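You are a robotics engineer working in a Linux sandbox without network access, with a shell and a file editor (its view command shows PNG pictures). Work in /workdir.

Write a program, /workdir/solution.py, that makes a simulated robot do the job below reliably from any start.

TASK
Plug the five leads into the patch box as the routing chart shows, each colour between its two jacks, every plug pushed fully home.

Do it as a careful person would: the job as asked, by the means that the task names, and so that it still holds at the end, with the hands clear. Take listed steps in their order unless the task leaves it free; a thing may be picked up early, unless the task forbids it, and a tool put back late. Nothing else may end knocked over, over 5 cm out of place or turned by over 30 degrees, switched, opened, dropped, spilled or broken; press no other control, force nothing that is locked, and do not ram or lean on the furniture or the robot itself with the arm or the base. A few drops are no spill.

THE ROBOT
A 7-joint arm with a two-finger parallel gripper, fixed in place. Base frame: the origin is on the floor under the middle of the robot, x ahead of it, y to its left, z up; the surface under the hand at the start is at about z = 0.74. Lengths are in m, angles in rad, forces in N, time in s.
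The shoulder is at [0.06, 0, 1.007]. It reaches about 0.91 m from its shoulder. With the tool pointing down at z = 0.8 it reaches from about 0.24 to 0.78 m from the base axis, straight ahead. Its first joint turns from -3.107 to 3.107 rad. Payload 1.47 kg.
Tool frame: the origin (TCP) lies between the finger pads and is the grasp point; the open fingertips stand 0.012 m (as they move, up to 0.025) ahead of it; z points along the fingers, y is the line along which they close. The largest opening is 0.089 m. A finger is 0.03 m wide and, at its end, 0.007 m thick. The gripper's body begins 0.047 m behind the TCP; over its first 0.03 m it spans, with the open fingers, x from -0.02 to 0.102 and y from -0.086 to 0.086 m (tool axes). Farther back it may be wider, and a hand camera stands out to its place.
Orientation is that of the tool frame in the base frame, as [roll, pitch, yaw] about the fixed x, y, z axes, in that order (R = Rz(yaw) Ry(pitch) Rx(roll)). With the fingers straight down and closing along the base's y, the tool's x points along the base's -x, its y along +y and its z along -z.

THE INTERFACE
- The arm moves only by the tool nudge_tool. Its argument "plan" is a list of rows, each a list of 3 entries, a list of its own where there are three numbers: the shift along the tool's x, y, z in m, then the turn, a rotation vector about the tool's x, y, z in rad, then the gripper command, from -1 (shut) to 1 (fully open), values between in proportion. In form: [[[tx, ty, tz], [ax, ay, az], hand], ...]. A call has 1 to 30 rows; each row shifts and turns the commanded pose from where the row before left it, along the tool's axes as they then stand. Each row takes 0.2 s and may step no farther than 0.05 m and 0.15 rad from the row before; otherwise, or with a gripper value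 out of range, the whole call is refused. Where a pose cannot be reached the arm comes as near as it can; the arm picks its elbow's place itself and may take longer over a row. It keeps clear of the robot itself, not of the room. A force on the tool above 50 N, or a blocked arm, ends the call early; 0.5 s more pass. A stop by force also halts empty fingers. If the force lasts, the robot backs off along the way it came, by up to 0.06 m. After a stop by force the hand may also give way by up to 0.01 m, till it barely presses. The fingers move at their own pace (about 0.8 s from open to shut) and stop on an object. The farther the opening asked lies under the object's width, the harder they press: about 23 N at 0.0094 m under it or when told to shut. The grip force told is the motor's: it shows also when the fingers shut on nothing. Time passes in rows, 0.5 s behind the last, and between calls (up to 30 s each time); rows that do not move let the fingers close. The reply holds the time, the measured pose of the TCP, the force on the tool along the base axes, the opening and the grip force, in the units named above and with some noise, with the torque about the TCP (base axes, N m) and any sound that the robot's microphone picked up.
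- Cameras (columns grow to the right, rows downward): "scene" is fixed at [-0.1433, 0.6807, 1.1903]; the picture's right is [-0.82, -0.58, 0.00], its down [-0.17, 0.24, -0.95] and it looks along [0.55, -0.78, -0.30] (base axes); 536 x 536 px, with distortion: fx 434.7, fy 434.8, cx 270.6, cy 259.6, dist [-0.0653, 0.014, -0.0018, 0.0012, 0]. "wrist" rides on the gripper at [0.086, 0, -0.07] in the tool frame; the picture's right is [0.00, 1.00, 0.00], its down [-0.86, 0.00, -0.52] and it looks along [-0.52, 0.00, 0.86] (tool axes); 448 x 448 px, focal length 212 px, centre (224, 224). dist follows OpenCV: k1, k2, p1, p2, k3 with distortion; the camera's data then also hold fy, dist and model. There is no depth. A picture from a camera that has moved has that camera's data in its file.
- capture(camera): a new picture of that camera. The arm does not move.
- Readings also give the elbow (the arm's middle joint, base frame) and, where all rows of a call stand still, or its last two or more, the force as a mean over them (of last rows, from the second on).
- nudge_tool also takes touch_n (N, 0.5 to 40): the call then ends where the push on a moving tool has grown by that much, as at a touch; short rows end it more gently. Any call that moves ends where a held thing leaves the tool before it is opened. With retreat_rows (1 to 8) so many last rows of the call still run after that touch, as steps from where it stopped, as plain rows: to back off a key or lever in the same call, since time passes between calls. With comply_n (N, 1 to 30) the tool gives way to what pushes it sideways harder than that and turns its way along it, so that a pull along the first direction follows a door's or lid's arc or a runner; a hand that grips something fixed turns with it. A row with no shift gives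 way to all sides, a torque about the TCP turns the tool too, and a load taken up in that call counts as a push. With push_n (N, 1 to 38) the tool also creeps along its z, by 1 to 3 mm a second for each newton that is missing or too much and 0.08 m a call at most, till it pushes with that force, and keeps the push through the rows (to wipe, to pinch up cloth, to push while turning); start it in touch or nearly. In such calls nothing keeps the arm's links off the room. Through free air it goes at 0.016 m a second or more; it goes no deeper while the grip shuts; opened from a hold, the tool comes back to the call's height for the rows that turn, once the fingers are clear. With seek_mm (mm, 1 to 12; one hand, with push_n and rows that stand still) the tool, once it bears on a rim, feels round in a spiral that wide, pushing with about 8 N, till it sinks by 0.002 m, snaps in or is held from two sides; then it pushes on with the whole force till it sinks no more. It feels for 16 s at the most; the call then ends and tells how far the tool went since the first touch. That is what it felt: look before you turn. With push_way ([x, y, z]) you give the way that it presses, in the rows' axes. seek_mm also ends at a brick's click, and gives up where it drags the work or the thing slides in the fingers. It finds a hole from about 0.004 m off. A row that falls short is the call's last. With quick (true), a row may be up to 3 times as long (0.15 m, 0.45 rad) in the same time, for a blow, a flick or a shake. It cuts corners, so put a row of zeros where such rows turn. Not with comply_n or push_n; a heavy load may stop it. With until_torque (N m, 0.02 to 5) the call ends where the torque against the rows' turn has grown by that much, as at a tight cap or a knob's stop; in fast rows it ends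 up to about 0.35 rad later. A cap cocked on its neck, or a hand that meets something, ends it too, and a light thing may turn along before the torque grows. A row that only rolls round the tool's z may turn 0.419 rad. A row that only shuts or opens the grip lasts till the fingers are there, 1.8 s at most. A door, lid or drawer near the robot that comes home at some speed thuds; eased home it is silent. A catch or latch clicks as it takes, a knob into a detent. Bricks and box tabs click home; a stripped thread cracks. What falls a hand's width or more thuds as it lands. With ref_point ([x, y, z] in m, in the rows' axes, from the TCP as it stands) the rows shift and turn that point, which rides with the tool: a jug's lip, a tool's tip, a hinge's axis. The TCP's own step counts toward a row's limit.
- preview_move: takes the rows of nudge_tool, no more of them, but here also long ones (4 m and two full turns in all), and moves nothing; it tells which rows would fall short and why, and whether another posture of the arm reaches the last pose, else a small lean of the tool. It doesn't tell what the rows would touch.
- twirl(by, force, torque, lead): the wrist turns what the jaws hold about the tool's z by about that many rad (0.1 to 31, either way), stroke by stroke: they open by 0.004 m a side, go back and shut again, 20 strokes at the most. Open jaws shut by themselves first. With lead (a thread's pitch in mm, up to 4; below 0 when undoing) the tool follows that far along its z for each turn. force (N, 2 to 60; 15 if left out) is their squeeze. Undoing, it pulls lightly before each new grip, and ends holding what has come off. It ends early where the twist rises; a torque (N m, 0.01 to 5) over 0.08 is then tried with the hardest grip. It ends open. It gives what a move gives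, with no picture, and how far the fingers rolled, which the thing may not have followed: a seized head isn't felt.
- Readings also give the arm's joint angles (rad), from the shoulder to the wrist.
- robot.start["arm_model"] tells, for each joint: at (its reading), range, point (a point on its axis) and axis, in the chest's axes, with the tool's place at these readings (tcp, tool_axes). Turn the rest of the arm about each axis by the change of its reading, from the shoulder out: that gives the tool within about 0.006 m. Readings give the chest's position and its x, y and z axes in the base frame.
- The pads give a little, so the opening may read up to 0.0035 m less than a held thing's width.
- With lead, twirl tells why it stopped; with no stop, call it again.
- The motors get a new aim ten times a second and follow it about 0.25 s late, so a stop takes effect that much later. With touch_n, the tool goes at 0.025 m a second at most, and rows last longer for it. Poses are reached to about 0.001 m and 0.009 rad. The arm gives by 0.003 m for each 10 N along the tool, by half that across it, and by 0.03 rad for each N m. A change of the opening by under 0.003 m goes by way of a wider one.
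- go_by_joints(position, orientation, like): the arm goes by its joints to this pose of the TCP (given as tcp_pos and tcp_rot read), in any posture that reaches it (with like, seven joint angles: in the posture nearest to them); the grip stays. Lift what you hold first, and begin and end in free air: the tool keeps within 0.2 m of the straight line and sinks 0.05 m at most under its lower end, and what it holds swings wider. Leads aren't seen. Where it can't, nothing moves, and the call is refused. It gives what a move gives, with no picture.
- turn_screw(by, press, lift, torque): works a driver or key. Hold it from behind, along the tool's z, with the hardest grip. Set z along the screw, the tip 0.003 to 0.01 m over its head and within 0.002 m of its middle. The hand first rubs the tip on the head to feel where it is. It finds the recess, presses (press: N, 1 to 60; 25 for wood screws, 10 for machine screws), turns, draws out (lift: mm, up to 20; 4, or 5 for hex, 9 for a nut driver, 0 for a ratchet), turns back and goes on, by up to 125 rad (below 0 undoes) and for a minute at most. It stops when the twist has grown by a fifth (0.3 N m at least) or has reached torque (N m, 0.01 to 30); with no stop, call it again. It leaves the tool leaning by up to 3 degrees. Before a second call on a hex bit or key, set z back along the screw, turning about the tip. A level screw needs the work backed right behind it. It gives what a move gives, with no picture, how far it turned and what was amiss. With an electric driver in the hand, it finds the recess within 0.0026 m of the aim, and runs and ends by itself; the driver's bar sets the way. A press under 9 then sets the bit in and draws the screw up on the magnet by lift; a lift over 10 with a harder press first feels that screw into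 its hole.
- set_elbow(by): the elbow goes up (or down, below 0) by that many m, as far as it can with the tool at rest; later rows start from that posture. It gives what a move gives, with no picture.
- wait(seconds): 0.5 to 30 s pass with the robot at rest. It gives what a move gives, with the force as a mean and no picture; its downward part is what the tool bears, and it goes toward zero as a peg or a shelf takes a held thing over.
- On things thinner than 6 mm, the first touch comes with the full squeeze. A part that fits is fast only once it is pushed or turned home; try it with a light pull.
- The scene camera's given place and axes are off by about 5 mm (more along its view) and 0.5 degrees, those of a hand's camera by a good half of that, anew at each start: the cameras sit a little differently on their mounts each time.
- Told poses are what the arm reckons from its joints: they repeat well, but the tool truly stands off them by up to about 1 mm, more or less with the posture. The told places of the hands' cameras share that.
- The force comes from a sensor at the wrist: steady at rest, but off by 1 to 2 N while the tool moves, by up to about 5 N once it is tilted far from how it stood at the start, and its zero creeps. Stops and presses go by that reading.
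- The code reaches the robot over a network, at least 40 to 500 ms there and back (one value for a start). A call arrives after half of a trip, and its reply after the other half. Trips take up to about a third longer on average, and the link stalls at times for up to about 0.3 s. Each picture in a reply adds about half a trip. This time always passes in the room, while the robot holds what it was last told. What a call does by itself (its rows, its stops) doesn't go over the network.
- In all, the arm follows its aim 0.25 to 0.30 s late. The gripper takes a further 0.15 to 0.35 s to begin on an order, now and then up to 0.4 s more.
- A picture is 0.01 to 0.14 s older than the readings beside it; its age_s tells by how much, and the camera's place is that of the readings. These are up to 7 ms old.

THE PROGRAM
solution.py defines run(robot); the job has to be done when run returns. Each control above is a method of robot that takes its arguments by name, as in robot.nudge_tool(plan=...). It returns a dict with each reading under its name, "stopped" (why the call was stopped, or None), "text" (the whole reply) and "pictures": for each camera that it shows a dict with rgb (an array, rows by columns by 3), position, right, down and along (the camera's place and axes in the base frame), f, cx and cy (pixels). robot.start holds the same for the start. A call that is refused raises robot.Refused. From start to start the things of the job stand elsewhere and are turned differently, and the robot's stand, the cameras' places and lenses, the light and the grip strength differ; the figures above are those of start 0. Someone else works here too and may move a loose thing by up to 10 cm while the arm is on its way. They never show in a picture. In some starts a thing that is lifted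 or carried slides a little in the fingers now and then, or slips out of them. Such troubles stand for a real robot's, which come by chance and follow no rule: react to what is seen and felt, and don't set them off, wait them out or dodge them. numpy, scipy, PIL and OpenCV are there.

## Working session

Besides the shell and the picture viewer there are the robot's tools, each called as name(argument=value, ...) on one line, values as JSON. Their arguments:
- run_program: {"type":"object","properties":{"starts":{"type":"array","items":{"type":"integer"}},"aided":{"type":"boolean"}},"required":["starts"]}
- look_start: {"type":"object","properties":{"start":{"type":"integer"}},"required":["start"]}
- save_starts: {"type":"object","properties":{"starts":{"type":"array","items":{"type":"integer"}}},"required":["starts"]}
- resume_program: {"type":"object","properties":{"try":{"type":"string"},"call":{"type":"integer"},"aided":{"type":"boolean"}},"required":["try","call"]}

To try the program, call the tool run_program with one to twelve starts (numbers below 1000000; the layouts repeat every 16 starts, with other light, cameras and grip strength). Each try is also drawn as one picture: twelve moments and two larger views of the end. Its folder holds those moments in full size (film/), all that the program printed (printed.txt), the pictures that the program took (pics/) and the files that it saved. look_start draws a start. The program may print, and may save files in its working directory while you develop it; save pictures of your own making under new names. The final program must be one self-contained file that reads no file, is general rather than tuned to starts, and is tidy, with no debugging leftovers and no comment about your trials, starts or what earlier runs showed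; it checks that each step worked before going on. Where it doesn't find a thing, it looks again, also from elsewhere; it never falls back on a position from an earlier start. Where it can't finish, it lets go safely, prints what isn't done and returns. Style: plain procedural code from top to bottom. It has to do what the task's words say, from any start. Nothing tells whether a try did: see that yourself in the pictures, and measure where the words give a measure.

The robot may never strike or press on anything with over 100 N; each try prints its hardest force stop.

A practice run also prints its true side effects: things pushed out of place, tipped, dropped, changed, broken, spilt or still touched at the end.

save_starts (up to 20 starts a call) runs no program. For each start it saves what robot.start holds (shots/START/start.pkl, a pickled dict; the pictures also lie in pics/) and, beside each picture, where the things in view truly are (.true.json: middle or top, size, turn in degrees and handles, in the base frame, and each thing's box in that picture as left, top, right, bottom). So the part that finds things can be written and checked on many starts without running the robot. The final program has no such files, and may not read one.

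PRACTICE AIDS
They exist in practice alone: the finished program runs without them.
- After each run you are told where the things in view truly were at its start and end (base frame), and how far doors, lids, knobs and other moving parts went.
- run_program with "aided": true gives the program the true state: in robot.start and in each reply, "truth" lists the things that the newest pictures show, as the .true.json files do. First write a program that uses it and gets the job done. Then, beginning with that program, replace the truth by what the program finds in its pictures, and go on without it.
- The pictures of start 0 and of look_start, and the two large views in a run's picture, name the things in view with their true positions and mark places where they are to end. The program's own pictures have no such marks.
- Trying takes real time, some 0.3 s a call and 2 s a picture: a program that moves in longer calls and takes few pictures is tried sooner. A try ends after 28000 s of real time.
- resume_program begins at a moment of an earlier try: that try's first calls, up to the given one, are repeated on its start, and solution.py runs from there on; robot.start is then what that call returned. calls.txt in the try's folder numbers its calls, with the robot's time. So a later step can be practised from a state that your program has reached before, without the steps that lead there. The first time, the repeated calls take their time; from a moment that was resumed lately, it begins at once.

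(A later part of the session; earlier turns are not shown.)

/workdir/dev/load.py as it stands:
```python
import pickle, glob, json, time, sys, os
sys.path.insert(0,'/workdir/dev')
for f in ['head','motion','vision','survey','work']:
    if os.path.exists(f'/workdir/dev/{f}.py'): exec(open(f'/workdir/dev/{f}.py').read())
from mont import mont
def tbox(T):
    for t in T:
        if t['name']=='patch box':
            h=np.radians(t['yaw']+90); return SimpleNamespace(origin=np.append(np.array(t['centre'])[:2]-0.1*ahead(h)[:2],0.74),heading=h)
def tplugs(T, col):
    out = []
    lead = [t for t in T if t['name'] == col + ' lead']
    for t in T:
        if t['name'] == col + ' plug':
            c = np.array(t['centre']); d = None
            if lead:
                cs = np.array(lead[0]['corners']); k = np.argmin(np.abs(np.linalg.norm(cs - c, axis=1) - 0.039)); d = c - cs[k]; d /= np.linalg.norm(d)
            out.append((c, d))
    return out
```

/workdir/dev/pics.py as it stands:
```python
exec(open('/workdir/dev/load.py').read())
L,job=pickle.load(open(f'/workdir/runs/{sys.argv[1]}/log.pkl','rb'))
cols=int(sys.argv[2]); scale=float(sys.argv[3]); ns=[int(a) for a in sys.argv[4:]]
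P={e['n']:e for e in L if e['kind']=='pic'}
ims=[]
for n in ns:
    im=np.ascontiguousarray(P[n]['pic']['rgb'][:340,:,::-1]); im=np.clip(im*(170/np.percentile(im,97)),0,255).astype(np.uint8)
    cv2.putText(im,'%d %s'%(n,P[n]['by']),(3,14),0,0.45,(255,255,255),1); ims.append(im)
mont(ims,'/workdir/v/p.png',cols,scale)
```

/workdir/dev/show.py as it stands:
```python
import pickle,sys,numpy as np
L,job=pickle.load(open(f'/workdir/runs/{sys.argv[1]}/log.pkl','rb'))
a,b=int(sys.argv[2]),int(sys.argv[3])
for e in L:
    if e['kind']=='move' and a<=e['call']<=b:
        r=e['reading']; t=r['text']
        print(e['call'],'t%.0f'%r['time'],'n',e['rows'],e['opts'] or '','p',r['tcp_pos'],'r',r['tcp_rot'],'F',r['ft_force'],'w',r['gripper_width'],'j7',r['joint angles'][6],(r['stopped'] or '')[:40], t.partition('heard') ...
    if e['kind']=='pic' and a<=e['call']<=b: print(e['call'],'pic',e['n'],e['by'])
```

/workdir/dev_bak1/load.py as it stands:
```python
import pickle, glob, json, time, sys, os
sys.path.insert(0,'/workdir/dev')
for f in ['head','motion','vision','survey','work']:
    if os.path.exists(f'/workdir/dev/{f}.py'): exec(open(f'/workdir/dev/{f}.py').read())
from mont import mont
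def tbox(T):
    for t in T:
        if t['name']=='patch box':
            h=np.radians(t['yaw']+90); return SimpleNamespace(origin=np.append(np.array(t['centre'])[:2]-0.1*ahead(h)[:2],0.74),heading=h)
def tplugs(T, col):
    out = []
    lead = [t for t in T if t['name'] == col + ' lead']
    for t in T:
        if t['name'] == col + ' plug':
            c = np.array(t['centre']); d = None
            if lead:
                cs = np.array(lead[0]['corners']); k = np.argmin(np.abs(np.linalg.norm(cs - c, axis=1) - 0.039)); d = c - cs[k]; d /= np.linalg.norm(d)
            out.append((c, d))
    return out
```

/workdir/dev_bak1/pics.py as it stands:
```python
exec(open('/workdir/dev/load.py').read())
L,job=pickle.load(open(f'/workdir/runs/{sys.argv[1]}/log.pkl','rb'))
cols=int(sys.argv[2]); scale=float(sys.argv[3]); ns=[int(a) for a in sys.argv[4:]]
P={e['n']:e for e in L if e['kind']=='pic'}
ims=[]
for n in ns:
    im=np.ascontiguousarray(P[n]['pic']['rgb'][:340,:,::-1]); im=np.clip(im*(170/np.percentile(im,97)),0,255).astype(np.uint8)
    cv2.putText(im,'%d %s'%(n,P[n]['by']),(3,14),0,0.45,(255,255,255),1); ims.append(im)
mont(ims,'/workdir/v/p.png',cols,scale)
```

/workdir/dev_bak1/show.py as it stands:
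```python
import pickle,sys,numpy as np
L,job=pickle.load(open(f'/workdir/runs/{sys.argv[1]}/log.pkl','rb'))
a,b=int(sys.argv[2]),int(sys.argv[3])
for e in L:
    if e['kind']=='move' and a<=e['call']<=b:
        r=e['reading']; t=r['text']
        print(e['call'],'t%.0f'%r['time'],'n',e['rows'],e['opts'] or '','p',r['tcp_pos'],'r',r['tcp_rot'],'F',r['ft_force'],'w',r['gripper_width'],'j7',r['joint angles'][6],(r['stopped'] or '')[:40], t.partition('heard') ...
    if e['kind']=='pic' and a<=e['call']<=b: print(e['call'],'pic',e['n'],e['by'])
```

run_program(starts=[272,273,275,276,277,279,280,282], aided=true)

```text
start 272: the program ran to its end; ended at 1433 s after 648 calls; force stops 0; side effects: none; picture: runs/020_start272/film.png
truly, at the start (base frame, m): blue lead middle [0.479, -0.317, 0.742]; blue plug middle [0.47, -0.171, 0.746], turned -6.0 degrees; blue plug middle [0.509, -0.179, 0.746], turned 174.0 degrees; orange lead middle [0.301, -0.177, 0.743]; orange plug middle [0.278, -0.046, 0.746], turned -158.0 degrees; orange plug middle [0.316, -0.033, 0.746], turned -148.0 degrees; green lead middle [0.586, -0.329, 0.745]; green plug middle [0.588, -0.188, 0.746], turned 177.0 degrees; green plug middle [0.633, -0.197, 0.746], turned 155.0 degrees; red lead middle [0.334, -0.296, 0.742]; red plug middle [0.322, -0.153, 0.747], turned -10.0 degrees; red plug middle [0.361, -0.155, 0.746], turned -157.0 degrees; yellow lead middle [0.41, -0.334, 0.742]; yellow plug middle [0.392, -0.191, 0.746], turned -169.0 degrees; yellow plug middle [0.432, -0.192, 0.746], turned -136.0 degrees
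truly, at the end (base frame, m): blue lead middle [0.342, 0.169, 0.781]; blue plug middle [0.476, 0.22, 0.818], turned -93.0 degrees; blue plug middle [0.391, 0.128, 0.766], turned -103.0 degrees; orange lead middle [0.34, 0.261, 0.768]; orange plug middle [0.396, 0.224, 0.766], turned -94.0 degrees; orange plug middle [0.473, 0.172, 0.818], turned -103.0 degrees; green lead middle [0.372, 0.076, 0.768]; green plug middle [0.471, 0.124, 0.818], turned 86.0 degrees; green plug middle [0.386, 0.032, 0.766], turned 85.0 degrees; red lead middle [0.326, 0.174, 0.776]; red plug middle [0.393, 0.176, 0.766], turned 87.0 degrees; red plug middle [0.468, 0.076, 0.818], turned -94.0 degrees; yellow lead middle [0.327, -0.099, 0.781]; yellow plug middle [0.383, -0.016, 0.766], turned -112.0 degrees; yellow plug middle [0.46, -0.068, 0.818], turned 95.0 degrees; patch box middle [0.499, 0.074, 0.792], turned -93.0 degrees
All five leads are plugged in.

start 273: the program ran to its end; ended at 1437 s after 777 calls; force stops 0; side effects: pb orange lead a on the floor; pb orange lead b on the floor; picture: runs/020_start273/film.png
truly, at the start (base frame, m): blue lead middle [0.592, -0.313, 0.742]; blue plug middle [0.572, -0.171, 0.746], turned -10.0 degrees; blue plug middle [0.612, -0.171, 0.746], turned -6.0 degrees; orange lead middle [0.312, -0.335, 0.742]; orange plug middle [0.328, -0.193, 0.746], turned 170.0 degrees; orange plug middle [0.366, -0.203, 0.746], turned -166.0 degrees; green lead middle [0.693, -0.291, 0.742]; green plug middle [0.69, -0.147, 0.746], turned -14.0 degrees; green plug middle [0.73, -0.152, 0.746], turned -178.0 degrees; red lead middle [0.395, -0.336, 0.742]; red plug middle [0.417, -0.194, 0.746], turned -23.0 degrees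; red plug middle [0.455, -0.205, 0.746], turned -171.0 degrees; yellow lead middle [0.525, -0.301, 0.742]; yellow plug middle [0.502, -0.159, 0.746], turned -174.0 degrees; yellow plug middle [0.542, -0.158, 0.746], turned -143.0 degrees
truly, at the end (base frame, m): blue lead middle [0.39, 0.267, 0.769]; blue plug middle [0.472, 0.188, 0.766], turned -84.0 degrees; blue plug middle [0.539, 0.293, 0.818], turned -89.0 degrees; orange lead middle [0.205, 0.153, 0.036]; orange plug middle [0.149, 0.296, 0.012], turned 34.0 degrees; green lead middle [0.412, 0.099, 0.777]; green plug middle [0.484, 0.092, 0.766], turned -81.0 degrees; green plug middle [0.551, 0.198, 0.818], turned -83.0 degrees; red lead middle [0.408, 0.137, 0.773]; red plug middle [0.466, 0.235, 0.766], turned -84.0 degrees; red plug middle [0.557, 0.15, 0.818], turned -88.0 degrees; yellow lead middle [0.419, 0.053, 0.767]; yellow plug middle [0.491, 0.045, 0.766], turned -80.0 degrees; yellow plug middle [0.576, 0.008, 0.818], turned -83.0 degrees; patch box middle [0.588, 0.154, 0.792], turned -83.0 degrees
Not done: the orange plug is not home in lower jack 1; the orange plug is not home in upper jack 2

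start 275: the program ran to its end; ended at 1021 s after 461 calls; force stops 0; side effects: none; picture: runs/020_start275/film.png
truly, at the start (base frame, m): blue lead middle [0.503, -0.25, 0.742]; blue plug middle [0.474, -0.109, 0.746], turned -5.0 degrees; blue plug middle [0.514, -0.107, 0.746], turned -3.0 degrees; orange lead middle [0.236, -0.296, 0.742]; orange plug middle [0.235, -0.152, 0.746], turned 174.0 degrees; orange plug middle [0.275, -0.158, 0.746], turned -25.0 degrees; green lead middle [0.64, -0.279, 0.742]; green plug middle [0.589, -0.145, 0.746], turned 6.0 degrees; green plug middle [0.628, -0.136, 0.746], turned -158.0 degrees; red lead middle [0.25, -0.184, 0.747]; red plug middle [0.265, -0.047, 0.746], turned 179.0 degrees; red plug middle [0.308, -0.053, 0.746], turned 154.0 degrees; yellow lead middle [0.394, -0.248, 0.742]; yellow plug middle [0.393, -0.105, 0.746], turned 178.0 degrees; yellow plug middle [0.433, -0.11, 0.746], turned -152.0 degrees
truly, at the end (base frame, m): blue lead middle [0.384, 0.215, 0.8]; blue plug middle [0.369, 0.207, 0.766], turned 84.0 degrees; blue plug middle [0.461, 0.292, 0.818], turned 84.0 degrees; orange lead middle [0.294, 0.243, 0.774]; orange plug middle [0.455, 0.244, 0.818], turned 83.0 degrees; orange plug middle [0.381, 0.302, 0.766], turned -99.0 degrees; green lead middle [0.369, 0.184, 0.805]; green plug middle [0.357, 0.111, 0.766], turned -98.0 degrees; green plug middle [0.449, 0.196, 0.818], turned -95.0 degrees; red lead middle [0.298, 0.169, 0.773]; red plug middle [0.443, 0.149, 0.818], turned 78.0 degrees; red plug middle [0.375, 0.254, 0.766], turned 82.0 degrees; yellow lead middle [0.282, -0.01, 0.78]; yellow plug middle [0.351, 0.064, 0.766], turned -99.0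 degrees; yellow plug middle [0.425, 0.006, 0.818], turned -126.0 degrees; patch box middle [0.473, 0.145, 0.792], turned -97.0 degrees
All five leads are plugged in.

start 276: the program ran to its end; ended at 1766 s after 778 calls; force stops 0; side effects: none; picture: runs/020_start276/film.png
truly, at the start (base frame, m): blue lead middle [0.475, -0.242, 0.742]; blue plug middle [0.473, -0.098, 0.746], turned -16.0 degrees; blue plug middle [0.513, -0.104, 0.746], turned -14.0 degrees; orange lead middle [0.223, -0.15, 0.742]; orange plug middle [0.245, -0.008, 0.746], turned 168.0 degrees; orange plug middle [0.284, -0.02, 0.746], turned -162.0 degrees; green lead middle [0.563, -0.305, 0.742]; green plug middle [0.552, -0.165, 0.746], turned -11.0 degrees; green plug middle [0.592, -0.17, 0.746], turned 176.0 degrees; red lead middle [0.342, -0.261, 0.742]; red plug middle [0.315, -0.12, 0.746], turned -8.0 degrees; red plug middle [0.355, -0.118, 0.746], turned -151.0 degrees; yellow lead middle [0.399, -0.252, 0.742]; yellow plug middle [0.389, -0.109, 0.746], turned -179.0 degrees; yellow plug middle [0.429, -0.112, 0.746], turned -169.0 degrees
truly, at the end (base frame, m): blue lead middle [0.344, 0.219, 0.78]; blue plug middle [0.392, 0.227, 0.766], turned -100.0 degrees; blue plug middle [0.471, 0.324, 0.818], turned -92.0 degrees; orange lead middle [0.311, 0.331, 0.784]; orange plug middle [0.471, 0.276, 0.818], turned 91.0 degrees; orange plug middle [0.391, 0.323, 0.766], turned -91.0 degrees; green lead middle [0.321, 0.201, 0.779]; green plug middle [0.393, 0.131, 0.766], turned 90.0 degrees; green plug middle [0.472, 0.228, 0.818], turned 90.0 degrees; red lead middle [0.304, 0.202, 0.768]; red plug middle [0.391, 0.275, 0.766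], turned -91.0 degrees; red plug middle [0.472, 0.18, 0.818], turned -91.0 degrees; yellow lead middle [0.35, 0.118, 0.765]; yellow plug middle [0.474, 0.036, 0.818], turned 91.0 degrees; yellow plug middle [0.393, 0.083, 0.766], turned 93.0 degrees; patch box middle [0.503, 0.18, 0.792], turned -89.0 degrees
All five leads are plugged in.

start 277: the program ran to its end; ended at 1199 s after 525 calls; force stops 0; side effects: none; picture: runs/020_start277/film.png
truly, at the start (base frame, m): blue lead middle [0.531, -0.371, 0.742]; blue plug middle [0.518, -0.228, 0.746], turned -13.0 degrees; blue plug middle [0.558, -0.23, 0.746], turned -12.0 degrees; orange lead middle [0.301, -0.294, 0.742]; orange plug middle [0.275, -0.153, 0.746], turned -173.0 degrees; orange plug middle [0.315, -0.152, 0.746], turned -143.0 degrees; green lead middle [0.762, -0.34, 0.742]; green plug middle [0.709, -0.206, 0.746], turned 7.0 degrees; green plug middle [0.747, -0.197, 0.746], turned -157.0 degrees; red lead middle [0.368, -0.346, 0.742]; red plug middle [0.356, -0.203, 0.746], turned -10.0 degrees; red plug middle [0.396, -0.205, 0.746], turned -154.0 degrees; yellow lead middle [0.461, -0.405, 0.743]; yellow plug middle [0.441, -0.265, 0.746], turned 174.0 degrees; yellow plug middle [0.481, -0.271, 0.746], turned 178.0 degrees; patch box middle [0.488, 0.054, 0.792], turned -79.0 degrees
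truly, at the end (base frame, m): blue lead middle [0.275, 0.147, 0.773]; blue plug middle [0.37, 0.08, 0.766], turned -81.0 degrees; blue plug middle [0.43, 0.19, 0.818], turned 101.0 degrees; orange lead middle [0.302, 0.086, 0.773]; orange plug middle [0.439, 0.143, 0.818], turned 101.0 degrees; orange plug middle [0.351, 0.174, 0.766], turned 145.0 degrees; green lead middle [0.301, 0.05, 0.776]; green plug middle [0.449, 0.096, 0.818], turned 102.0 degrees; green plug middle [0.389, -0.014, 0.766], turned -79.0 degrees; red lead middle [0.323, 0.126, 0.77]; red plug middle [0.361, 0.127, 0.766], turned 102.0 degrees; red plug middle [0.458, 0.049, 0.818], turned 54.0 degrees; yellow lead middle [0.352, -0.147, 0.778]; yellow plug middle [0.398, -0.061, 0.766], turned 111.0 degrees; yellow plug middle [0.486, -0.093, 0.818], turned -81.0 degrees; patch box middle [0.488, 0.054, 0.792], turned -79.0 degrees
All five leads are plugged in.

start 279: the program ran to its end; ended at 2436 s after 933 calls; force stops 0; side effects: none; picture: runs/020_start279/film.png
truly, at the start (base frame, m): blue lead middle [0.502, -0.392, 0.742]; blue plug middle [0.472, -0.251, 0.746], turned -5.0 degrees; blue plug middle [0.512, -0.249, 0.746], turned -15.0 degrees; orange lead middle [0.258, -0.342, 0.742]; orange plug middle [0.242, -0.2, 0.746], turned -177.0 degrees; orange plug middle [0.282, -0.201, 0.746], turned -146.0 degrees; green lead middle [0.599, -0.305, 0.742]; green plug middle [0.604, -0.162, 0.746], turned -17.0 degrees; green plug middle [0.643, -0.169, 0.746], turned 179.0 degrees; red lead middle [0.337, -0.377, 0.742]; red plug middle [0.321, -0.235, 0.746], turned -8.0 degrees; red plug middle [0.361, -0.236, 0.746], turned -156.0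 degrees; yellow lead middle [0.41, -0.374, 0.742]; yellow plug middle [0.398, -0.231, 0.746], turned -178.0 degrees; yellow plug middle [0.438, -0.233, 0.746], turned -148.0 degrees; patch box middle [0.445, 0.072, 0.792], turned -81.0 degrees
truly, at the end (base frame, m): blue lead middle [0.295, 0.278, 0.75]; blue plug middle [0.32, 0.382, 0.746], turned -163.0 degrees; blue plug middle [0.436, 0.28, 0.747], turned -100.0 degrees; orange lead middle [0.272, 0.231, 0.762]; orange plug middle [0.399, 0.161, 0.818], turned -84.0 degrees; orange plug middle [0.313, 0.196, 0.766], turned 99.0 degrees; green lead middle [0.301, 0.078, 0.778]; green plug middle [0.343, 0.007, 0.766], turned -81.0 degrees; green plug middle [0.407, 0.114, 0.818], turned 99.0 degrees; red lead middle [0.283, 0.108, 0.785]; red plug middle [0.415, 0.067, 0.818], turned -83.0 degrees; red plug middle [0.32, 0.149, 0.766], turned -86.0 degrees; yellow lead middle [0.296, -0.123, 0.777]; yellow plug middle [0.351, -0.041, 0.766], turned 102.0 degrees; yellow plug middle [0.437, -0.076, 0.818], turned -113.0 degrees; patch box middle [0.445, 0.072, 0.792], turned -81.0 degrees
Not done: the blue plug is not home in lower jack 3; the blue plug is not home in upper jack 1

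start 280: the program ran to its end; ended at 1332 s after 623 calls; force stops 0; side effects: pb yellow lead is still touched; picture: runs/020_start280/film.png
truly, at the start (base frame, m): blue lead middle [0.496, -0.472, 0.742]; blue plug middle [0.472, -0.33, 0.746], turned -7.0 degrees; blue plug middle [0.512, -0.329, 0.746], turned -4.0 degrees; orange lead middle [0.221, -0.48, 0.742]; orange plug middle [0.216, -0.337, 0.746], turned 179.0 degrees; orange plug middle [0.255, -0.341, 0.746], turned -151.0 degrees; green lead middle [0.621, -0.435, 0.742]; green plug middle [0.643, -0.293, 0.746], turned -24.0 degrees; green plug middle [0.682, -0.305, 0.746], turned 172.0 degrees; red lead middle [0.34, -0.498, 0.742]; red plug middle [0.317, -0.356, 0.746], turned -5.0 degrees; red plug middle [0.357, -0.358, 0.746], turned -174.0 degrees; yellow lead middle [0.418, -0.463, 0.742]; yellow plug middle [0.398, -0.321, 0.746], turned -175.0 degrees; yellow plug middle [0.438, -0.321, 0.746], turned -80.0 degrees; patch box middle [0.434, -0.059, 0.792], turned -113.0 degrees
truly, at the end (base frame, m): blue lead middle [0.309, 0.03, 0.781]; blue plug middle [0.35, 0.029, 0.766], turned -116.0 degrees; blue plug middle [0.462, 0.085, 0.818], turned -113.0 degrees; orange lead middle [0.302, 0.071, 0.779]; orange plug middle [0.388, 0.117, 0.766], turned 66.0 degrees; orange plug middle [0.443, 0.041, 0.818], turned -115.0 degrees; green lead middle [0.286, -0.06, 0.767]; green plug middle [0.313, -0.059, 0.766], turned 68.0 degrees; green plug middle [0.424, -0.003, 0.818], turned 67.0 degrees; red lead middle [0.272, 0.024, 0.772]; red plug middle [0.369, 0.073, 0.766], turned -115.0 degrees; red plug middle [0.405, -0.047, 0.818], turned -117.0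 degrees; yellow lead middle [0.199, 0.017, 0.763]; yellow plug middle [0.255, 0.177, 0.747], turned 10.0 degrees; yellow plug middle [0.294, -0.104, 0.766], turned -113.0 degrees; patch box middle [0.434, -0.059, 0.792], turned -113.0 degrees
Not done: the yellow plug is not home in upper jack 7

start 282: the program ran to its end; ended at 2608 s after 946 calls; force stops 0; side effects: none; picture: runs/020_start282/film.png
truly, at the start (base frame, m): blue lead middle [0.576, -0.324, 0.742]; blue plug middle [0.572, -0.18, 0.746], turned -15.0 degrees; blue plug middle [0.612, -0.185, 0.746], turned -12.0 degrees; orange lead middle [0.403, -0.196, 0.744]; orange plug middle [0.348, -0.075, 0.746], turned -143.0 degrees; orange plug middle [0.381, -0.053, 0.746], turned -143.0 degrees; green lead middle [0.75, -0.296, 0.742]; green plug middle [0.684, -0.169, 0.746], turned 12.0 degrees; green plug middle [0.721, -0.156, 0.746], turned -152.0 degrees; red lead middle [0.441, -0.313, 0.742]; red plug middle [0.427, -0.171, 0.746], turned -5.0 degrees; red plug middle [0.467, -0.172, 0.746], turned -148.0 degrees; yellow lead middle [0.518, -0.313, 0.742]; yellow plug middle [0.498, -0.171, 0.746], turned -175.0 degrees; yellow plug middle [0.538, -0.171, 0.746], turned -80.0 degrees
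truly, at the end (base frame, m): blue lead middle [0.391, 0.176, 0.784]; blue plug middle [0.545, 0.265, 0.818], turned 93.0 degrees; blue plug middle [0.472, 0.164, 0.766], turned -88.0 degrees; orange lead middle [0.445, 0.213, 0.783]; orange plug middle [0.465, 0.26, 0.766], turned 91.0 degrees; orange plug middle [0.548, 0.218, 0.818], turned 94.0 degrees; green lead middle [0.389, 0.146, 0.782]; green plug middle [0.479, 0.068, 0.766], turned -84.0 degrees; green plug middle [0.551, 0.17, 0.818], turned -85.0 degrees; red lead middle [0.395, 0.131, 0.78]; red plug middle [0.468, 0.212, 0.766], turned -129.0 degrees; red plug middle [0.555, 0.122, 0.818], turned 168.0 degrees; yellow lead middle [0.417, 0.036, 0.763]; yellow plug middle [0.565, -0.022, 0.818], turned 102.0 degrees; yellow plug middle [0.482, 0.02, 0.766], turned 100.0 degrees; patch box middle [0.586, 0.124, 0.792], turned -86.0 degrees
All five leads are plugged in.
```

```bash
cd /workdir; python3 dev/brief.py 020_start273 q | cut -c1-260; python3 dev/brief.py 020_start280 q | cut -c1-260
```

```text
== 020_start273 end 1426s c773 p244 seeks 4 Not done: the orange plug is not home in lower jack 1; the orange plug is not home in upper jack 2
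33s c24 p9 yellow,(0,5)
      c24 p9 LEADSHIFT shift=[0.0522, 0.0853, 0.0] take0.88 spot[-0.1,0.1] r0.099
      c44 p13 DROP pos=[0.436, 0.2239, 1.1872] local=[-0.0422, 0.0896, 0.4471] where=(lay_lead)
      c45 p13 sound what=: thud seatNONE
      c52 p14 FAILED step=(yellow, (0, 5))
100s c52 p14 yellow,(0,5) EFFORT1 take0.92 spot[-0.09,0.22] r0.096
      c78 p22 DROP pos=[0.4245, 0.1784, 0.7921] local=[-0.0596, 0.046, 0.052] where=(carry, lay_lead)
      c80 p22 SNAG pos=[0.4245, 0.1784, 0.7921] why=the held thing left seatNONE
      c85 p23 FAILED step=(yellow, (0, 5))
148s c85 p23 orange,(0,0)
      c85 p23 BOXSHIFT d=0.0618 a=0.9021 take0.84 spot[-0.12,-0.15] r0.070 box0+0 h2/1 spot[-0.19,0.3] r0.010
      c109 p28 PUTDOWN pose=[0.285, 0.45, 0.7466, 2.4138, 0.0]
      c117 p28 FAILED step=(orange, (0, 0))
241s c117 p28 orange,(0,0) EFFORT1 take0.91 GRIP a2.4 w12.8 spot[-0.1,-0.09] r0.103
      c163 p46 DROP pos=[0.3346, 0.1518, 0.8951] local=[-0.1527, 0.0312, 0.155] where=(carry, lay_lead)
      c164 p46 sound what=: thud, thud
      c165 p46 sound what=: thud
      c165 p46 SNAG pos=[0.3346, 0.1518, 0.8951] why=the held thing left seatNONE
      c170 p47 FAILED step=(orange, (0, 0))
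686s c317 p74 red,(1,3)
      c317 p74 LEADSHIFT shift=[-0.0065, -0.0998, 0.0] EFFORT1 take0.93 box7+4 h-0/-0 push1 11.7 p2(1.3 s1 10N) p2(-0.2 s1 18N) seat-2.5
983s c450 p105 orange,(0,0)
      c488 p120 FAILED step=(orange, (0, 0))
1042s c488 p120 orange,(0,0)
      c488 p120 LEADSHIFT shift=[-0.0492, -0.0871, 0.0]
      c490 p121 CABLE colour=orange
      c507 p128 FAILED step=(orange, (0, 0))
1067s c507 p128 orange,(0,0)
      c546 p143 FAILED step=(orange, (0, 0))
1120s c546 p143 orange,(0,0)
      c548 p144 CABLE colour=orange
      c563 p151 FAILED step=(orange, (0, 0))
1142s c563 p151 orange,(0,0)
      c563 p151 BOXSHIFT d=0.0773 a=6.0633
      c598 p166 FAILED step=(orange, (0, 0))
1193s c598 p166 orange,(0,0)
      c601 p167 CABLE colour=orange
      c615 p174 FAILED step=(orange, (0, 0))
1216s c615 p174 orange,(0,0)
      c652 p189 FAILED step=(orange, (0, 0))
1269s c652 p189 orange,(0,0)
      c654 p190 CABLE colour=orange
      c671 p197 FAILED step=(orange, (0, 0))
1294s c671 p197 orange,(0,0)
      c703 p212 FAILED step=(orange, (0, 0))
1342s c703 p212 orange,(0,0)
      c705 p213 CABLE colour=orange
      c724 p220 FAILED step=(orange, (0, 0))
1370s c724 p220 inspect,(9,9) seatNONE seatNONE seatNONE seatNONE seatNONE seatNONE seatNONE seatNONE seatNONE seatNONE seatNONE seatNONE seatNONE seatNONE seatNONE seatNONE seatNONE seatNONE seatNONE seatNONE seatNONE seatNONE seatNONE seatNONE
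== 020_start280 end 1321s c619 p163 seeks 4 Not done: the yellow plug is not home in upper jack 7
44s c27 p9 yellow,(0,5) take0.91 spot[-0.11,0.11] r0.108
      c40 p13 DROP pos=[0.3999, -0.3358, 0.8699] local=[0.1759, -0.2679, 0.1292] where=(carry, lay_lead)
      c41 p13 sound what=: thud
      c42 p13 SNAG pos=[0.3999, -0.3358, 0.8699] why=the held thing left seatNONE
      c47 p14 FAILED step=(yellow, (0, 5))
74s c47 p14 yellow,(0,5) EFFORT1 take0.90 spot[-0.11,0.1] r0.105 box10+0 h2/1 push1 10.4 p2(1.9 s0 9N) p2(-1.1 s1 11N) p2(-1.4 s1 19N) seat-0.5
166s c84 p22 yellow,(1,6) EFFORT1 EFFORT2
      c119 p36 FAILED step=(yellow, (1, 6))
219s c119 p36 yellow,(1,6)
      c124 p37 UNPLUG jack=(0, 5)
      c128 p37 sound what=: pop spot[-0.15,0.21] r0.114
      c135 p38 DROP pos=[0.3419, 0.2966, 1.3157] local=[-0.1244, 0.2917, 0.575] where=(lay_lead)
      c136 p38 sound what=: thud, thud seatNONE
      c143 p39 FAILED step=(yellow, (1, 6))
287s c143 p39 orange,(0,0) take0.91 spot[0.0,0.33] r0.071
      c159 p43 DROP pos=[0.5945, 0.1936, 1.3157] local=[0.1483, 0.2955, 0.575] where=(lay_lead)
      c160 p43 sound what=: thud seatNONE
      c167 p44 FAILED step=(orange, (0, 0))
1135s c470 p103 yellow,(1,6)
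      c470 p103 BOXSHIFT d=0.0975 a=2.8868
      c470 p103 LEADSHIFT shift=[-0.0185, 0.0983, 0.0] EFFORT1 EFFORT2
      c482 p108 FAILED step=(yellow, (1, 6))
1158s c482 p108 yellow,(1,6)
      c484 p109 UNPLUG jack=(0, 5)
      c485 p109 SHORT pos=(0.2182, -0.0653, 0.9487) why=: row 13 (row 13: the arm would meet the robot's body; short by 0.019 m and 0.017 rad) joints allow a turn about the
      c486 p109 SHORT pos=(0.2183, -0.0653, 0.9488) why=: row 1 (row 1: the arm would meet the robot's body; short by 0.009 m and 0.017 rad) joints allow a turn about the t
      c487 p109 SHORT pos=(0.2183, -0.0653, 0.9488) why=: row 1 (row 1: the arm would meet the robot's body; short by 0.009 m and 0.017 rad) joints allow a turn about the t
      c487 p109 FAILED step=(yellow, (1, 6))
1166s c487 p109 yellow,(1,6) EFFORT1 EFFORT2
      c499 p115 FAILED step=(yellow, (1, 6))
1181s c499 p115 yellow,(1,6)
      c502 p116 UNPLUG jack=(0, 5)
      c503 p116 SHORT pos=(0.2193, -0.0638, 0.9476) why=: row 13 (row 13: the arm would meet the robot's body; short by 0.019 m and 0.017 rad) joints allow a turn about the
      c504 p116 SHORT pos=(0.2193, -0.0638, 0.9479) why=: row 1 (row 1: the arm would meet the robot's body; short by 0.009 m and 0.017 rad) joints allow a turn about the t
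      c505 p116 SHORT pos=(0.2193, -0.0638, 0.9478) why=: row 1 (row 1: the arm would meet the robot's body; short by 0.009 m and 0.017 rad) joints allow a turn about the t
      c505 p116 FAILED step=(yellow, (1, 6))
1191s c505 p116 yellow,(1,6) EFFORT1 EFFORT2
      c519 p122 FAILED step=(yellow, (1, 6))
1208s c519 p122 yellow,(1,6)
      c519 p122 BOXSHIFT d=0.0501 a=2.6396
      c521 p123 UNPLUG jack=(0, 5)
      c521 p123 FAILED step=(yellow, (1, 6))
1211s c521 p123 yellow,(1,6) EFFORT1 EFFORT2
      c533 p129 FAILED step=(yellow, (1, 6))
1226s c533 p129 yellow,(1,6)
      c535 p130 UNPLUG jack=(0, 5)
      c535 p130 FAILED step=(yellow, (1, 6))
1229s c535 p130 yellow,(1,6) EFFORT1 EFFORT2
      c549 p136 FAILED step=(yellow, (1, 6))
1246s c549 p136 inspect,(9,9) seatNONE seatNONE seatNONE seatNONE seatNONE seatNONE seatNONE seatNONE seatNONE seatNONE seatNONE seatNONE seatNONE seatNONE seatNONE seatNONE seatNONE seatNONE seatNONE
      c590 p155 SHORT pos=(0.2319, 0.0182, 0.9350) why=: row 4 (row 4: the arm would meet the robot's body; short by 0.006 m and 0.07 rad) joints allow a turn about the too seatNONE seatNONE
      c596 p157 SHORT pos=(0.2088, -0.0037, 0.8967) why=: row 3 (row 3: the arm would meet the robot's body; short by 0.031 m and 0.087 rad) joints allow a turn about the t
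      c597 p157 SHORT pos=(0.2091, -0.0037, 0.8970) why=: row 1 (row 1: the arm would meet the robot's body; short by 0.013 m and 0.035 rad) joints allow a turn about the t
      c598 p157 SHORT pos=(0.2090, -0.0037, 0.8970) why=: row 1 (row 1: the arm would meet the robot's body; short by 0.013 m and 0.035 rad) joints allow a turn about the t seatNONE
      c600 p158 SHORT pos=(0.2090, -0.0037, 0.8970) why=: row 1 (row 1: the arm would meet the robot's body; short by 0.008 m and 0.052 rad) joints allow a turn about the t
      c601 p158 SHORT pos=(0.2090, -0.0037, 0.8970) why=: row 1 (row 1: the arm would meet the robot's body; short by 0.008 m and 0.052 rad) joints allow a turn about the t
      c602 p158 SHORT pos=(0.2090, -0.0037, 0.8970) why=: row 1 (row 1: the arm would meet the robot's body; short by 0.008 m and 0.052 rad) joints allow a turn about the t seatNONE seatNONE
      c608 p160 SHORT pos=(0.1821, -0.0123, 0.8865) why=: row 1 (row 1: the arm would meet the robot's body; short by 0.01 m and 0.07 rad) joints allow a turn about the too
      c609 p160 SHORT pos=(0.1821, -0.0123, 0.8865) why=: row 1 (row 1: the arm would meet the robot's body; short by 0.01 m and 0.07 rad) joints allow a turn about the too
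      c610 p160 SHORT pos=(0.1821, -0.0123, 0.8865) why=: row 1 (row 1: the arm would meet the robot's body; short by 0.01 m and 0.07 rad) joints allow a turn about the too seatNONE
      c612 p161 SHORT pos=(0.1821, -0.0123, 0.8865) why=: row 1 (row 1: the arm would meet the robot's body; short by 0.007 m and 0.07 rad) joints allow a turn about the to
      c613 p161 SHORT pos=(0.1821, -0.0123, 0.8865) why=: row 1 (row 1: the arm would meet the robot's body; short by 0.007 m and 0.07 rad) joints allow a turn about the to
      c614 p161 SHORT pos=(0.1821, -0.0123, 0.8865) why=: row 1 (row 1: the arm would meet the robot's body; short by 0.007 m and 0.07 rad) joints allow a turn about the to seatNONE
      c616 p162 SHORT pos=(0.1821, -0.0123, 0.8865) why=: row 1 (row 1: the arm would meet the robot's body; short by 0.012 m and 0.0 rad) joints allow a turn about the too
      c617 p162 SHORT pos=(0.1821, -0.0123, 0.8865) why=: row 1 (row 1: the arm would meet the robot's body; short by 0.012 m and 0.0 rad) joints allow a turn about the too
      c618 p162 SHORT pos=(0.1821, -0.0123, 0.8865) why=: row 1 (row 1: the arm would meet the robot's body; short by 0.012 m and 0.0 rad) joints allow a turn about the too seatNONE
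```

```bash
cd /workdir; python3 dev/brief.py 020_start279 q | cut -c1-230
```

```text
== 020_start279 end 2432s c930 p199 seeks 1 Not done: the blue plug is not home in lower jack 3; the blue plug is not home in upper jack 1
38s c27 p9 yellow,(0,5)
      c27 p9 LEADSHIFT shift=[-0.0278, -0.096, 0.0] EFFORT1 take0.94 spot[-0.08,0.13] r0.070 box10+0 h-2/2 push1 15.6 p2(5.4 s0 15N) p2(4.8 s0 15N) p2(2.4 s0 14N) p2(0.9 s0 15N) p2(-0.3 s1 16N) p2(-1.3 s1 17N) seat-0.5
190s c93 p25 orange,(0,0) take0.92 spot[0.05,0.33] r0.120
      c107 p29 DROP pos=[0.4412, -0.1483, 1.3154] local=[0.0625, -0.2172, 0.575] where=(lay_lead)
      c108 p29 sound what=: thud seatNONE
      c114 p30 FAILED step=(orange, (0, 0))
243s c114 p30 red,(0,1)
      c114 p30 LEADSHIFT shift=[0.0915, -0.0403, 0.0] take0.94 spot[0.05,0.33] r0.120 box8+2 h-2/0 push1 11.5 p2(1.1 s0 9N) p2(-1.5 s1 13N) p2(-1.7 s1 17N) seat-1.5
346s c152 p37 blue,(0,2)
      c152 p37 LEADSHIFT shift=[0.0097, 0.0995, 0.0] take0.88 spot[-0.04,-0.28] r0.093
      c167 p41 DROP pos=[0.4647, -0.2381, 1.3154] local=[0.0714, -0.3096, 0.575] where=(lay_lead)
      c168 p41 sound what=: thud seatNONE
      c175 p42 FAILED step=(blue, (0, 2))
408s c175 p42 blue,(0,2) EFFORT1 take0.89 spot[-0.05,-0.27] r0.082 box7+3 h-3/-0
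      c205 p49 DROP pos=[0.274, 0.0932, 0.8705] local=[-0.0639, 0.048, 0.1301] where=(plug_in)
      c206 p49 sound what=: thud seatNONE
      c215 p50 FAILED step=(blue, (0, 2))
512s c215 p50 red,(1,3) EFFORT1 take0.96 GRIP a11.5 w22.0
      c243 p58 FAILED step=(red, (1, 3))
556s c243 p58 red,(1,3) take0.96 GRIP a11.3 w22.0
      c260 p61 FAILED step=(red, (1, 3))
580s c260 p61 red,(1,3) take0.97 GRIP a11.3 w22.0
      c273 p64 FAILED step=(red, (1, 3))
599s c273 p64 red,(1,3)
      c275 p65 UNPLUG jack=(0, 1)
      c281 p65 sound what=: pop spot[-0.02,0.41] r0.076 box8+2 h-1/-0 push1 28.9 seek 9.0 p2(3.3 s0 9N) p2(-0.0 s1 11N) p2(-0.5 s1 18N) seat-1.0
859s c371 p82 orange,(1,1) take0.96
      c381 p85 ASIDE side=1.0000 box5+4 HAND1/6 push1 15.3 p2(3.2 s0 12N) p2(1.2 s0 12N) p2(-1.7 s1 13N) p2(-2.3 s1 17N) seat-1.0
939s c403 p88 blue,(0,2)
      c403 p88 BOXSHIFT d=0.0544 a=1.2072 take0.83 spot[0.03,0.3] r0.121
      c418 p92 STOP pos=(0.2866, 0.1177, 1.0194) why=stopped in row 12: the held thing left the tool; the commanded pose is now the measured one
      c418 p92 sound what=: thud stopped in row 12: the held thing left the tool; the
      c418 p92 SNAG pos=[0.2866, 0.1177, 1.0194] why=stopped in row 12: the held thing left the tool; the command seatNONE seatNONE seatNONE
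      c428 p95 FAILED step=(blue, (0, 2))
992s c428 p95 green,(0,4) take0.96 spot[0.05,-0.34] r0.083 box0+0 h-2/1 spot[-0.04,0.28] r0.073
      c450 p100 PUTDOWN pose=[0.28, 0.375, 0.7469, 1.6401, 0.0]
      c457 p100 FAILED step=(green, (0, 4))
1280s c538 p119 blue,(0,2)
      c538 p119 BOXSHIFT d=0.0336 a=0.7921
      c542 p120 CABLE colour=blue GRIP a0.0 w2.3 spot[0.03,0.32] r0.120 spot[-0.07,0.32] r0.067
      c560 p122 PUTDOWN pose=[0.245, 0.38, 0.7469, 1.7463, 0.0]
      c566 p122 FAILED step=(blue, (0, 2))
1376s c566 p122 blue,(0,2) take0.92 spot[0.07,0.28] r0.063 box0+0 h-1/1 spot[-0.07,-0.27] r0.071
      c588 p127 PUTDOWN pose=[0.345, -0.195, 0.7469, -1.4014, 0.0]
      c595 p127 FAILED step=(blue, (0, 2))
1470s c595 p127 blue,(0,2) take0.75 spot[0.07,0.33] r0.105 box5+5 HAND2/-13
      c633 p138 SHORT pos=(0.2653, 0.0922, 0.8014) why=: row 16 (row 16: the arm would meet the robot's body; short by 0.005 m and 0.0 rad) joints allow a turn about the to
      c635 p138 SHORT pos=(0.2654, 0.0922, 0.7999) why=: row 1 (row 1: the arm would meet the robot's body; short by 0.004 m and 0.0 rad) joints allow a turn about the tool
      c637 p138 SHORT pos=(0.2655, 0.0922, 0.7999) why=: row 1 (row 1: the arm would meet the robot's body; short by 0.003 m and 0.0 rad) joints allow a turn about the tool
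      c639 p138 SHORT pos=(0.2655, 0.0922, 0.7999) why=: row 1 (row 1: the arm would meet the robot's body; short by 0.003 m and 0.0 rad) joints allow a turn about the tool spot[-0.04,0.34] r0.075
      c641 p138 PUTDOWN pose=[0.25, 0.385, 0.7469, 1.6327, 0.0]
      c649 p138 FAILED step=(blue, (0, 2))
1613s c649 p138 blue,(0,2)
      c653 p139 CABLE colour=blue GRIP a0.0 w2.9 spot[0.1,0.3] r0.059 spot[-0.04,-0.27] r0.086
      c666 p141 PUTDOWN pose=[0.35, -0.215, 0.7469, -1.3106, 0.0]
      c671 p141 FAILED step=(blue, (0, 2))
1708s c671 p141 blue,(0,2) EFFORT1 EFFORT1 EFFORT2 EFFORT2
      c695 p150 FAILED step=(blue, (0, 2))
1757s c695 p150 blue,(0,2)
      c695 p150 LEADSHIFT shift=[0.0956, 0.0292, 0.0]
      c698 p151 CABLE colour=blue GRIP a0.0 w3.6 spot[0.06,0.34] r0.116 spot[-0.05,0.34] r0.070
      c712 p153 PUTDOWN pose=[0.245, 0.38, 0.7469, 1.6511, 0.0]
      c717 p153 FAILED step=(blue, (0, 2))
1840s c717 p153 blue,(0,2)
      c717 p153 BOXSHIFT d=0.0544 a=4.9095 take0.89 spot[-0.08,-0.27] r0.119 box0+0 h-0/1 spot[-0.17,-0.22] r0.066
      c742 p158 PUTDOWN pose=[0.25, -0.26, 0.7469, -1.657, 0.0]
      c748 p158 FAILED step=(blue, (0, 2))
1948s c748 p158 blue,(0,2) take0.88 spot[0.06,0.34] r0.114 box5+5 h-1/3 push1 14.3 p2(4.2 s0 10N) p2(1.8 s0 14N) p2(1.4 s0 18N) p2(1.0 s0 19N) p2(0.7 s0 20N)
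      c797 p170 NOSNAP jack=(0, 2) spot[-0.05,0.33] r0.067
      c798 p170 PUTDOWN pose=[0.245, 0.375, 0.7469, 1.6524, 0.0]
      c806 p170 FAILED step=(blue, (0, 2))
2104s c806 p170 blue,(0,2)
      c812 p172 CLEAR shares=((red, 0.1689), (orange, 0.0000), (yellow, 0.0000), (green, 0.0008))
      c812 p172 UNPLUG jack=(1, 3)
      c817 p172 sound what=: pop spot[-0.02,0.41] r0.045
      c817 p172 PUTDOWN pose=[0.255, 0.46, 0.7469, 1.5878, 0.0]
      c825 p172 CABLE colour=blue GRIP a0.0 w2.9 spot[0.1,0.3] r0.061 spot[-0.04,-0.27] r0.087
      c839 p174 PUTDOWN pose=[0.35, -0.215, 0.7469, -1.3104, 0.0]
      c840 p174 SNAG pos=[0.4272, -0.1198, 0.9492] why=stopped in row 21: the force on the tool changed by as much
      c841 p174 SNAG pos=[0.4214, -0.124, 0.9422] why=stopped in row 2: the force on the tool changed by as much a
      c842 p174 SNAG pos=[0.4147, -0.1271, 0.9351] why=stopped in row 2: the force on the tool changed by as much a
      c842 p174 PUTDOWN pose=[0.322, 0.313, 0.7459, 1.2217, 0.0]
      c848 p174 FAILED step=(blue, (0, 2))
2263s c848 p174 red,(1,3)
      c848 p174 BOXSHIFT d=0.0429 a=0.5636 take0.97 box0+0 h-2/-1 spot[-0.1,0.39] r0.064
      c864 p178 PUTDOWN pose=[0.275, 0.465, 0.7469, 1.6877, 0.0]
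      c872 p178 FAILED step=(red, (1, 3))
2340s c872 p178 red,(1,3)
      c872 p178 BOXSHIFT d=0.0465 a=3.0924 take0.96 box4+6 h-2/0 push1 11.1 p2(1.1 s0 9N) p2(-0.6 s1 16N) p2(-1.0 s1 19N) seat-1.0
```

```bash
cd /workdir; grep -n "choose" runs/020_start280/out.txt | sed -n '3,8p' | cut -c1-250; python3 dev/show.py 020_start279 411 419 | cut -c1-200; python3 dev/pics.py 020_start280 3 0.9 22 23 24; cp v/p.png v/p0.png;  python3 dev/pics.py 020_start279 3 0.9 89 91 92; cp v/p.png v/p1.png; python3 dev/pics.py 020_start273 3 0.9 29 43 45; python3 -c "
import cv2,numpy as np
cv2.imwrite('v/p.png',np.vstack([cv2.imread('v/%s.png'%n) for n in ('p0','p1','p')]))"
```

```text
25:  175s c88 p23 choose effort=0 known=[0.285, 0.115, 0.7472, 1.3489, 0.0] plugs=((2.2444, [0.4242, 0.1642, 0.7472, 0.6115, 0.0]))
26:  195s c103 p29 choose effort=1 known=[0.4227, 0.1624, 0.7472, 0.7015, 0.0] plugs=((2.3533, [0.4235, 0.1634, 0.7472, 0.5885, 0.0]))
27:  219s c119 p36 choose effort=2 known=[0.4243, 0.1637, 0.7472, 0.595, 0.0] plugs=((2.3882, [0.4229, 0.1632, 0.7472, 0.586, 0.0]))
39:  300s c148 p41 choose effort=0 known=[0.2157, -0.3518, 0.7472, 1.4591, 0.0] plugs=((0.0599, [0.2557, -0.3552, 0.7472, 1.4696, 0.0]), (0.0821, [0.2158, -0.3513, 0.7472, 1.466, 0.0]))
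48:  370s c173 p46 choose effort=0 known=[0.3188, -0.3703, 0.7472, 1.5237, 0.0] plugs=((0.0556, [0.3584, -0.3719, 0.7472, 1.5272, 0.0]), (0.0519, [0.3188, -0.3699, 0.7472, 1.5102, 0.0]))
62:  482s c215 p53 choose effort=0 known=[0.4749, -0.3438, 0.7472, 1.5891, 0.0] plugs=((0.0621, [0.514, -0.3422, 0.7472, 1.6124, 0.0]), (0.0589, [0.4744, -0.3436, 0.7472, 1.6081, 0.0]))
411 t952 n 3  p [0.2369, 0.1064, 0.8162] r [-3.14, 0.003, -1.501] F [0.7, 0.0, 0.6] w 0.0216 j7 1.913  
412 pic 91 take_plug
413 t954 n 4  p [0.2371, 0.1054, 0.7865] r [-3.141, -0.002, -1.515] F [0.4, 0.2, 0.6] w 0.0216 j7 1.894  
414 t958 n 13 {'touch_n': 4} p [0.2372, 0.1053, 0.7712] r [-3.141, -0.002, -1.515] F [0.7, 0.2, 0.3] w 0.0216 j7 1.813  
415 t959 n 1  p [0.2372, 0.1053, 0.7711] r [-3.141, -0.002, -1.523] F [0.6, 0.3, 0.4] w 0.0124 j7 1.82  
416 pic 92 do_step
417 t965 n 5 {'touch_n': 7} p [0.2366, 0.1052, 0.9009] r [-3.14, 0.0, -1.523] F [0.7, -0.3, 0.4] w 0.0124 j7 1.829  
418 t971 n 30 {'touch_n': 7} p [0.2866, 0.1177, 1.0194] r [-3.124, -0.174, -0.213] F [0.4, 0.1, 0.7] w 0.0 j7 0.771 stopped in row 12: the held thing left t : thud
stopped in ro
419 t972 n 1  p [0.2865, 0.1177, 1.0195] r [-3.124, -0.174, -0.213] F [0.1, 0.2, 0.7] w 0.022 j7 0.771  
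```

View /workdir/v/p.png

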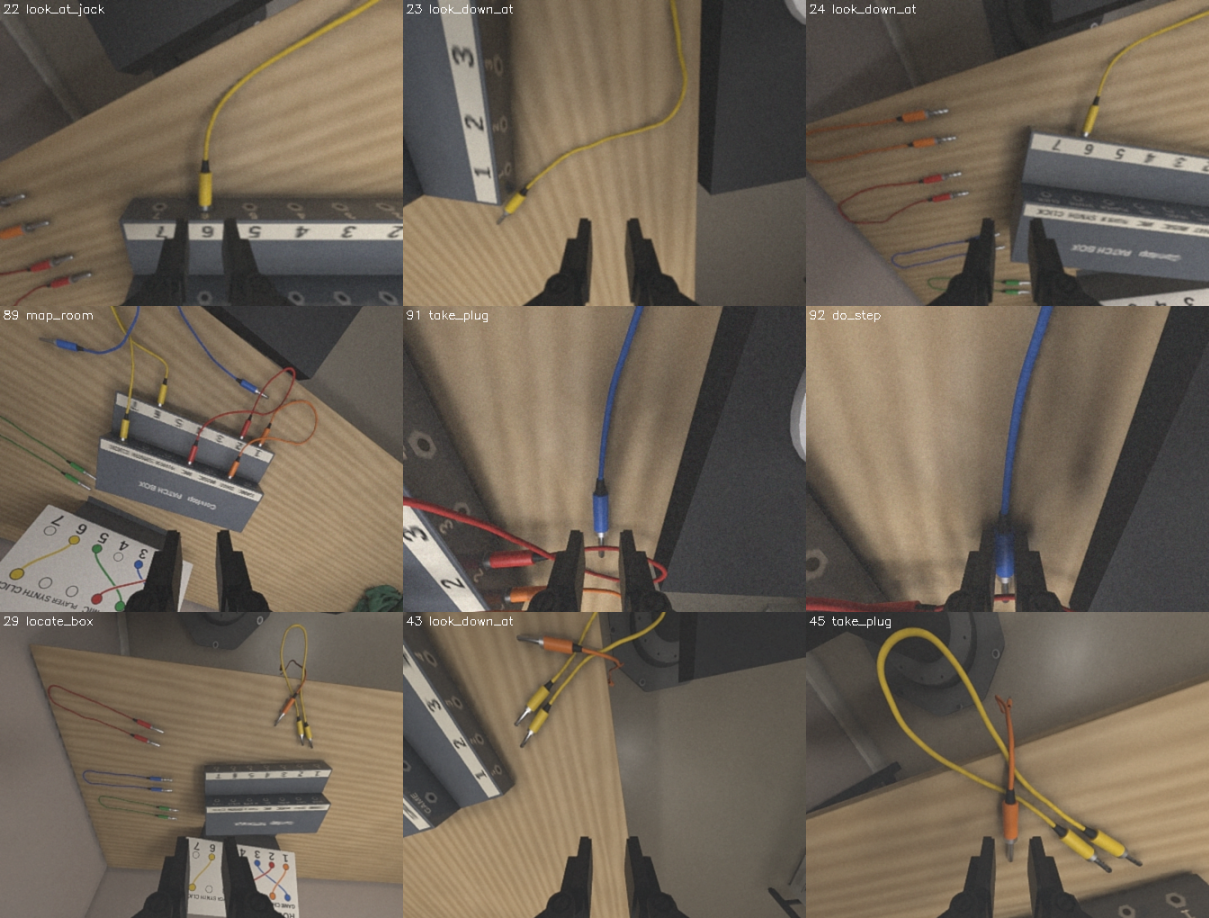

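```bash
cd /workdir; python3 dev/show.py 020_start280 66 76 | cut -c1-170; cat dev/land.py; python3 dev/land.py 020 2>&1 | cut -c1-160 | head -70
```

```text
66 t125 n 3  p [0.3441, 0.1686, 1.316] r [-3.138, 0.602, -3.007] F [-0.3, 0.2, -0.1] w 0.0127 j7 -2.8  
67 t127 n 8  p [0.3442, 0.1686, 1.2555] r [-3.138, 0.6, -3.007] F [-0.2, 0.3, -0.1] w 0.0127 j7 -2.789  
68 t130 n 11  p [0.3212, 0.0702, 1.1553] r [-3.14, 0.6, 3.002] F [-0.2, 0.2, 0.2] w 0.0127 j7 -2.681  
69 t143 n 13 {'touch_n': 7} p [0.2425, -0.0832, 0.8959] r [-3.137, 0.003, 2.732] F [0.1, 0.1, 0.3] w 0.0127 j7 -2.779  
70 pic 20 plug_in
71 t145 n 4  p [0.241, -0.0828, 0.8758] r [-3.137, 0.005, 2.732] F [0.1, 0.1, 0.2] w 0.0127 j7 -2.78  
72 t149 n 17 {'touch_n': 4} p [0.2413, -0.0832, 0.7922] r [3.14, 0.005, 2.74] F [0.5, 0.0, 0.3] w 0.0127 j7 -2.773  
73 t150 n 4  p [0.2418, -0.0819, 0.7876] r [-3.136, 0.004, 2.738] F [-0.1, 0.0, 0.2] w 0.0127 j7 -2.754  
74 pic 21 plug_in
75 t155 n 18 {'touch_n': 6} p [0.2712, -0.0939, 0.7864] r [-3.136, -0.005, 2.74] F [-0.5, 0.5, -0.2] w 0.0127 j7 -2.759 stopped in row 18: the force on the tool 
76 t157 n 7 {'touch_n': 30} p [0.2791, -0.0971, 0.7866] r [-3.138, -0.007, 2.737] F [-7.8, 4.3, 3.1] w 0.0127 j7 -2.766  
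exec(open('/workdir/dev/load.py').read())
np.set_printoptions(precision=0,suppress=True)
for run in sorted(sum([glob.glob('/workdir/runs/'+a+'*') for a in sys.argv[1:]],[])):
    L,job=pickle.load(open(run+'/log.pkl','rb')); line=run[-3:]; spots={}
    for e in L:
        if e['kind']=='step': col,jack=e['step']
        if e['kind']=='pic': last=e
        if e['kind']=='spot': spots[col]=e
        if e['kind']=='take' and jack[0]==1 and col in spots:
            s=spots.pop(col); f=e['flat']; d=f[:2]-s['spot'][:2]; h=s['heading']
            line+=' | %s [%d,%d] d(%d,%d,%d°)%s'%(col[0],100*s['local'][0],100*s['local'][1],1e3*d@ahead(h)[:2],1e3*d@ahead(h+np.pi/2)[:2],np.degrees(wrap(f[3]-h)),'T' if s['twisted'] else '')
    print(line)
272 | y [-11,10] d(0,33,-23°) | o [-10,34] d(10,14,-4°) | b [0,-27] d(11,4,17°) | g [-16,15] d(13,-58,3°) | r [-13,35] d(24,12,3°) | r [-16,27] d(3,-6,2°)
273 | y [-8,22] d(-8,3,-11°) | r [-10,29] d(14,22,-27°) | b [-4,-27] d(-17,33,32°) | g [0,-31] d(3,0,15°)
275 | y [-10,10] d(-3,26,-25°) | r [-14,28] d(12,12,-27°) | o [-16,30] d(24,-17,-27°)T | b [2,-26] d(5,7,8°) | b [-10,25] d(-14,0,12°)T | g [10,-30] d(-1,-10,2°
276 | y [-10,10] d(1,2,-21°) | y [-10,10] d(3,-5,0°) | y [-8,22] d(3,-3,1°) | y [-8,22] d(-28,-9,1°) | o [-15,28] d(79,-83,-40°)T | o [-16,-2] d(-393,13,177°) |
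277 | y [-7,10] d(-25,30,-41°) | r [5,33] d(-200,141,23°) | o [-2,33] d(17,-6,-56°) | b [-3,-27] d(-4,25,19°) | g [-12,-32] d(-13,4,25°)
279 | y [-8,12] d(0,29,-20°) | r [4,33] d(-3,10,-13°) | r [-1,40] d(-15,7,-15°) | o [-1,40] d(7,-3,-20°) | g [10,-31] d(-12,-19,2°) | r [-9,38] d(-62,17,-28°)
280 | r [0,28] d(-66,57,-25°) | o [0,32] d(-39,32,-29°) | b [0,-26] d(-16,11,17°) | g [9,-32] d(6,-15,8°)
282 | y [-10,10] d(93,-57,-44°) | r [-4,29] d(-29,36,-28°) | b [-13,30] d(-9,-6,-43°) | g [-8,27] d(42,-4,-28°) | o [-12,-12] d(-11,28,-19°)
```

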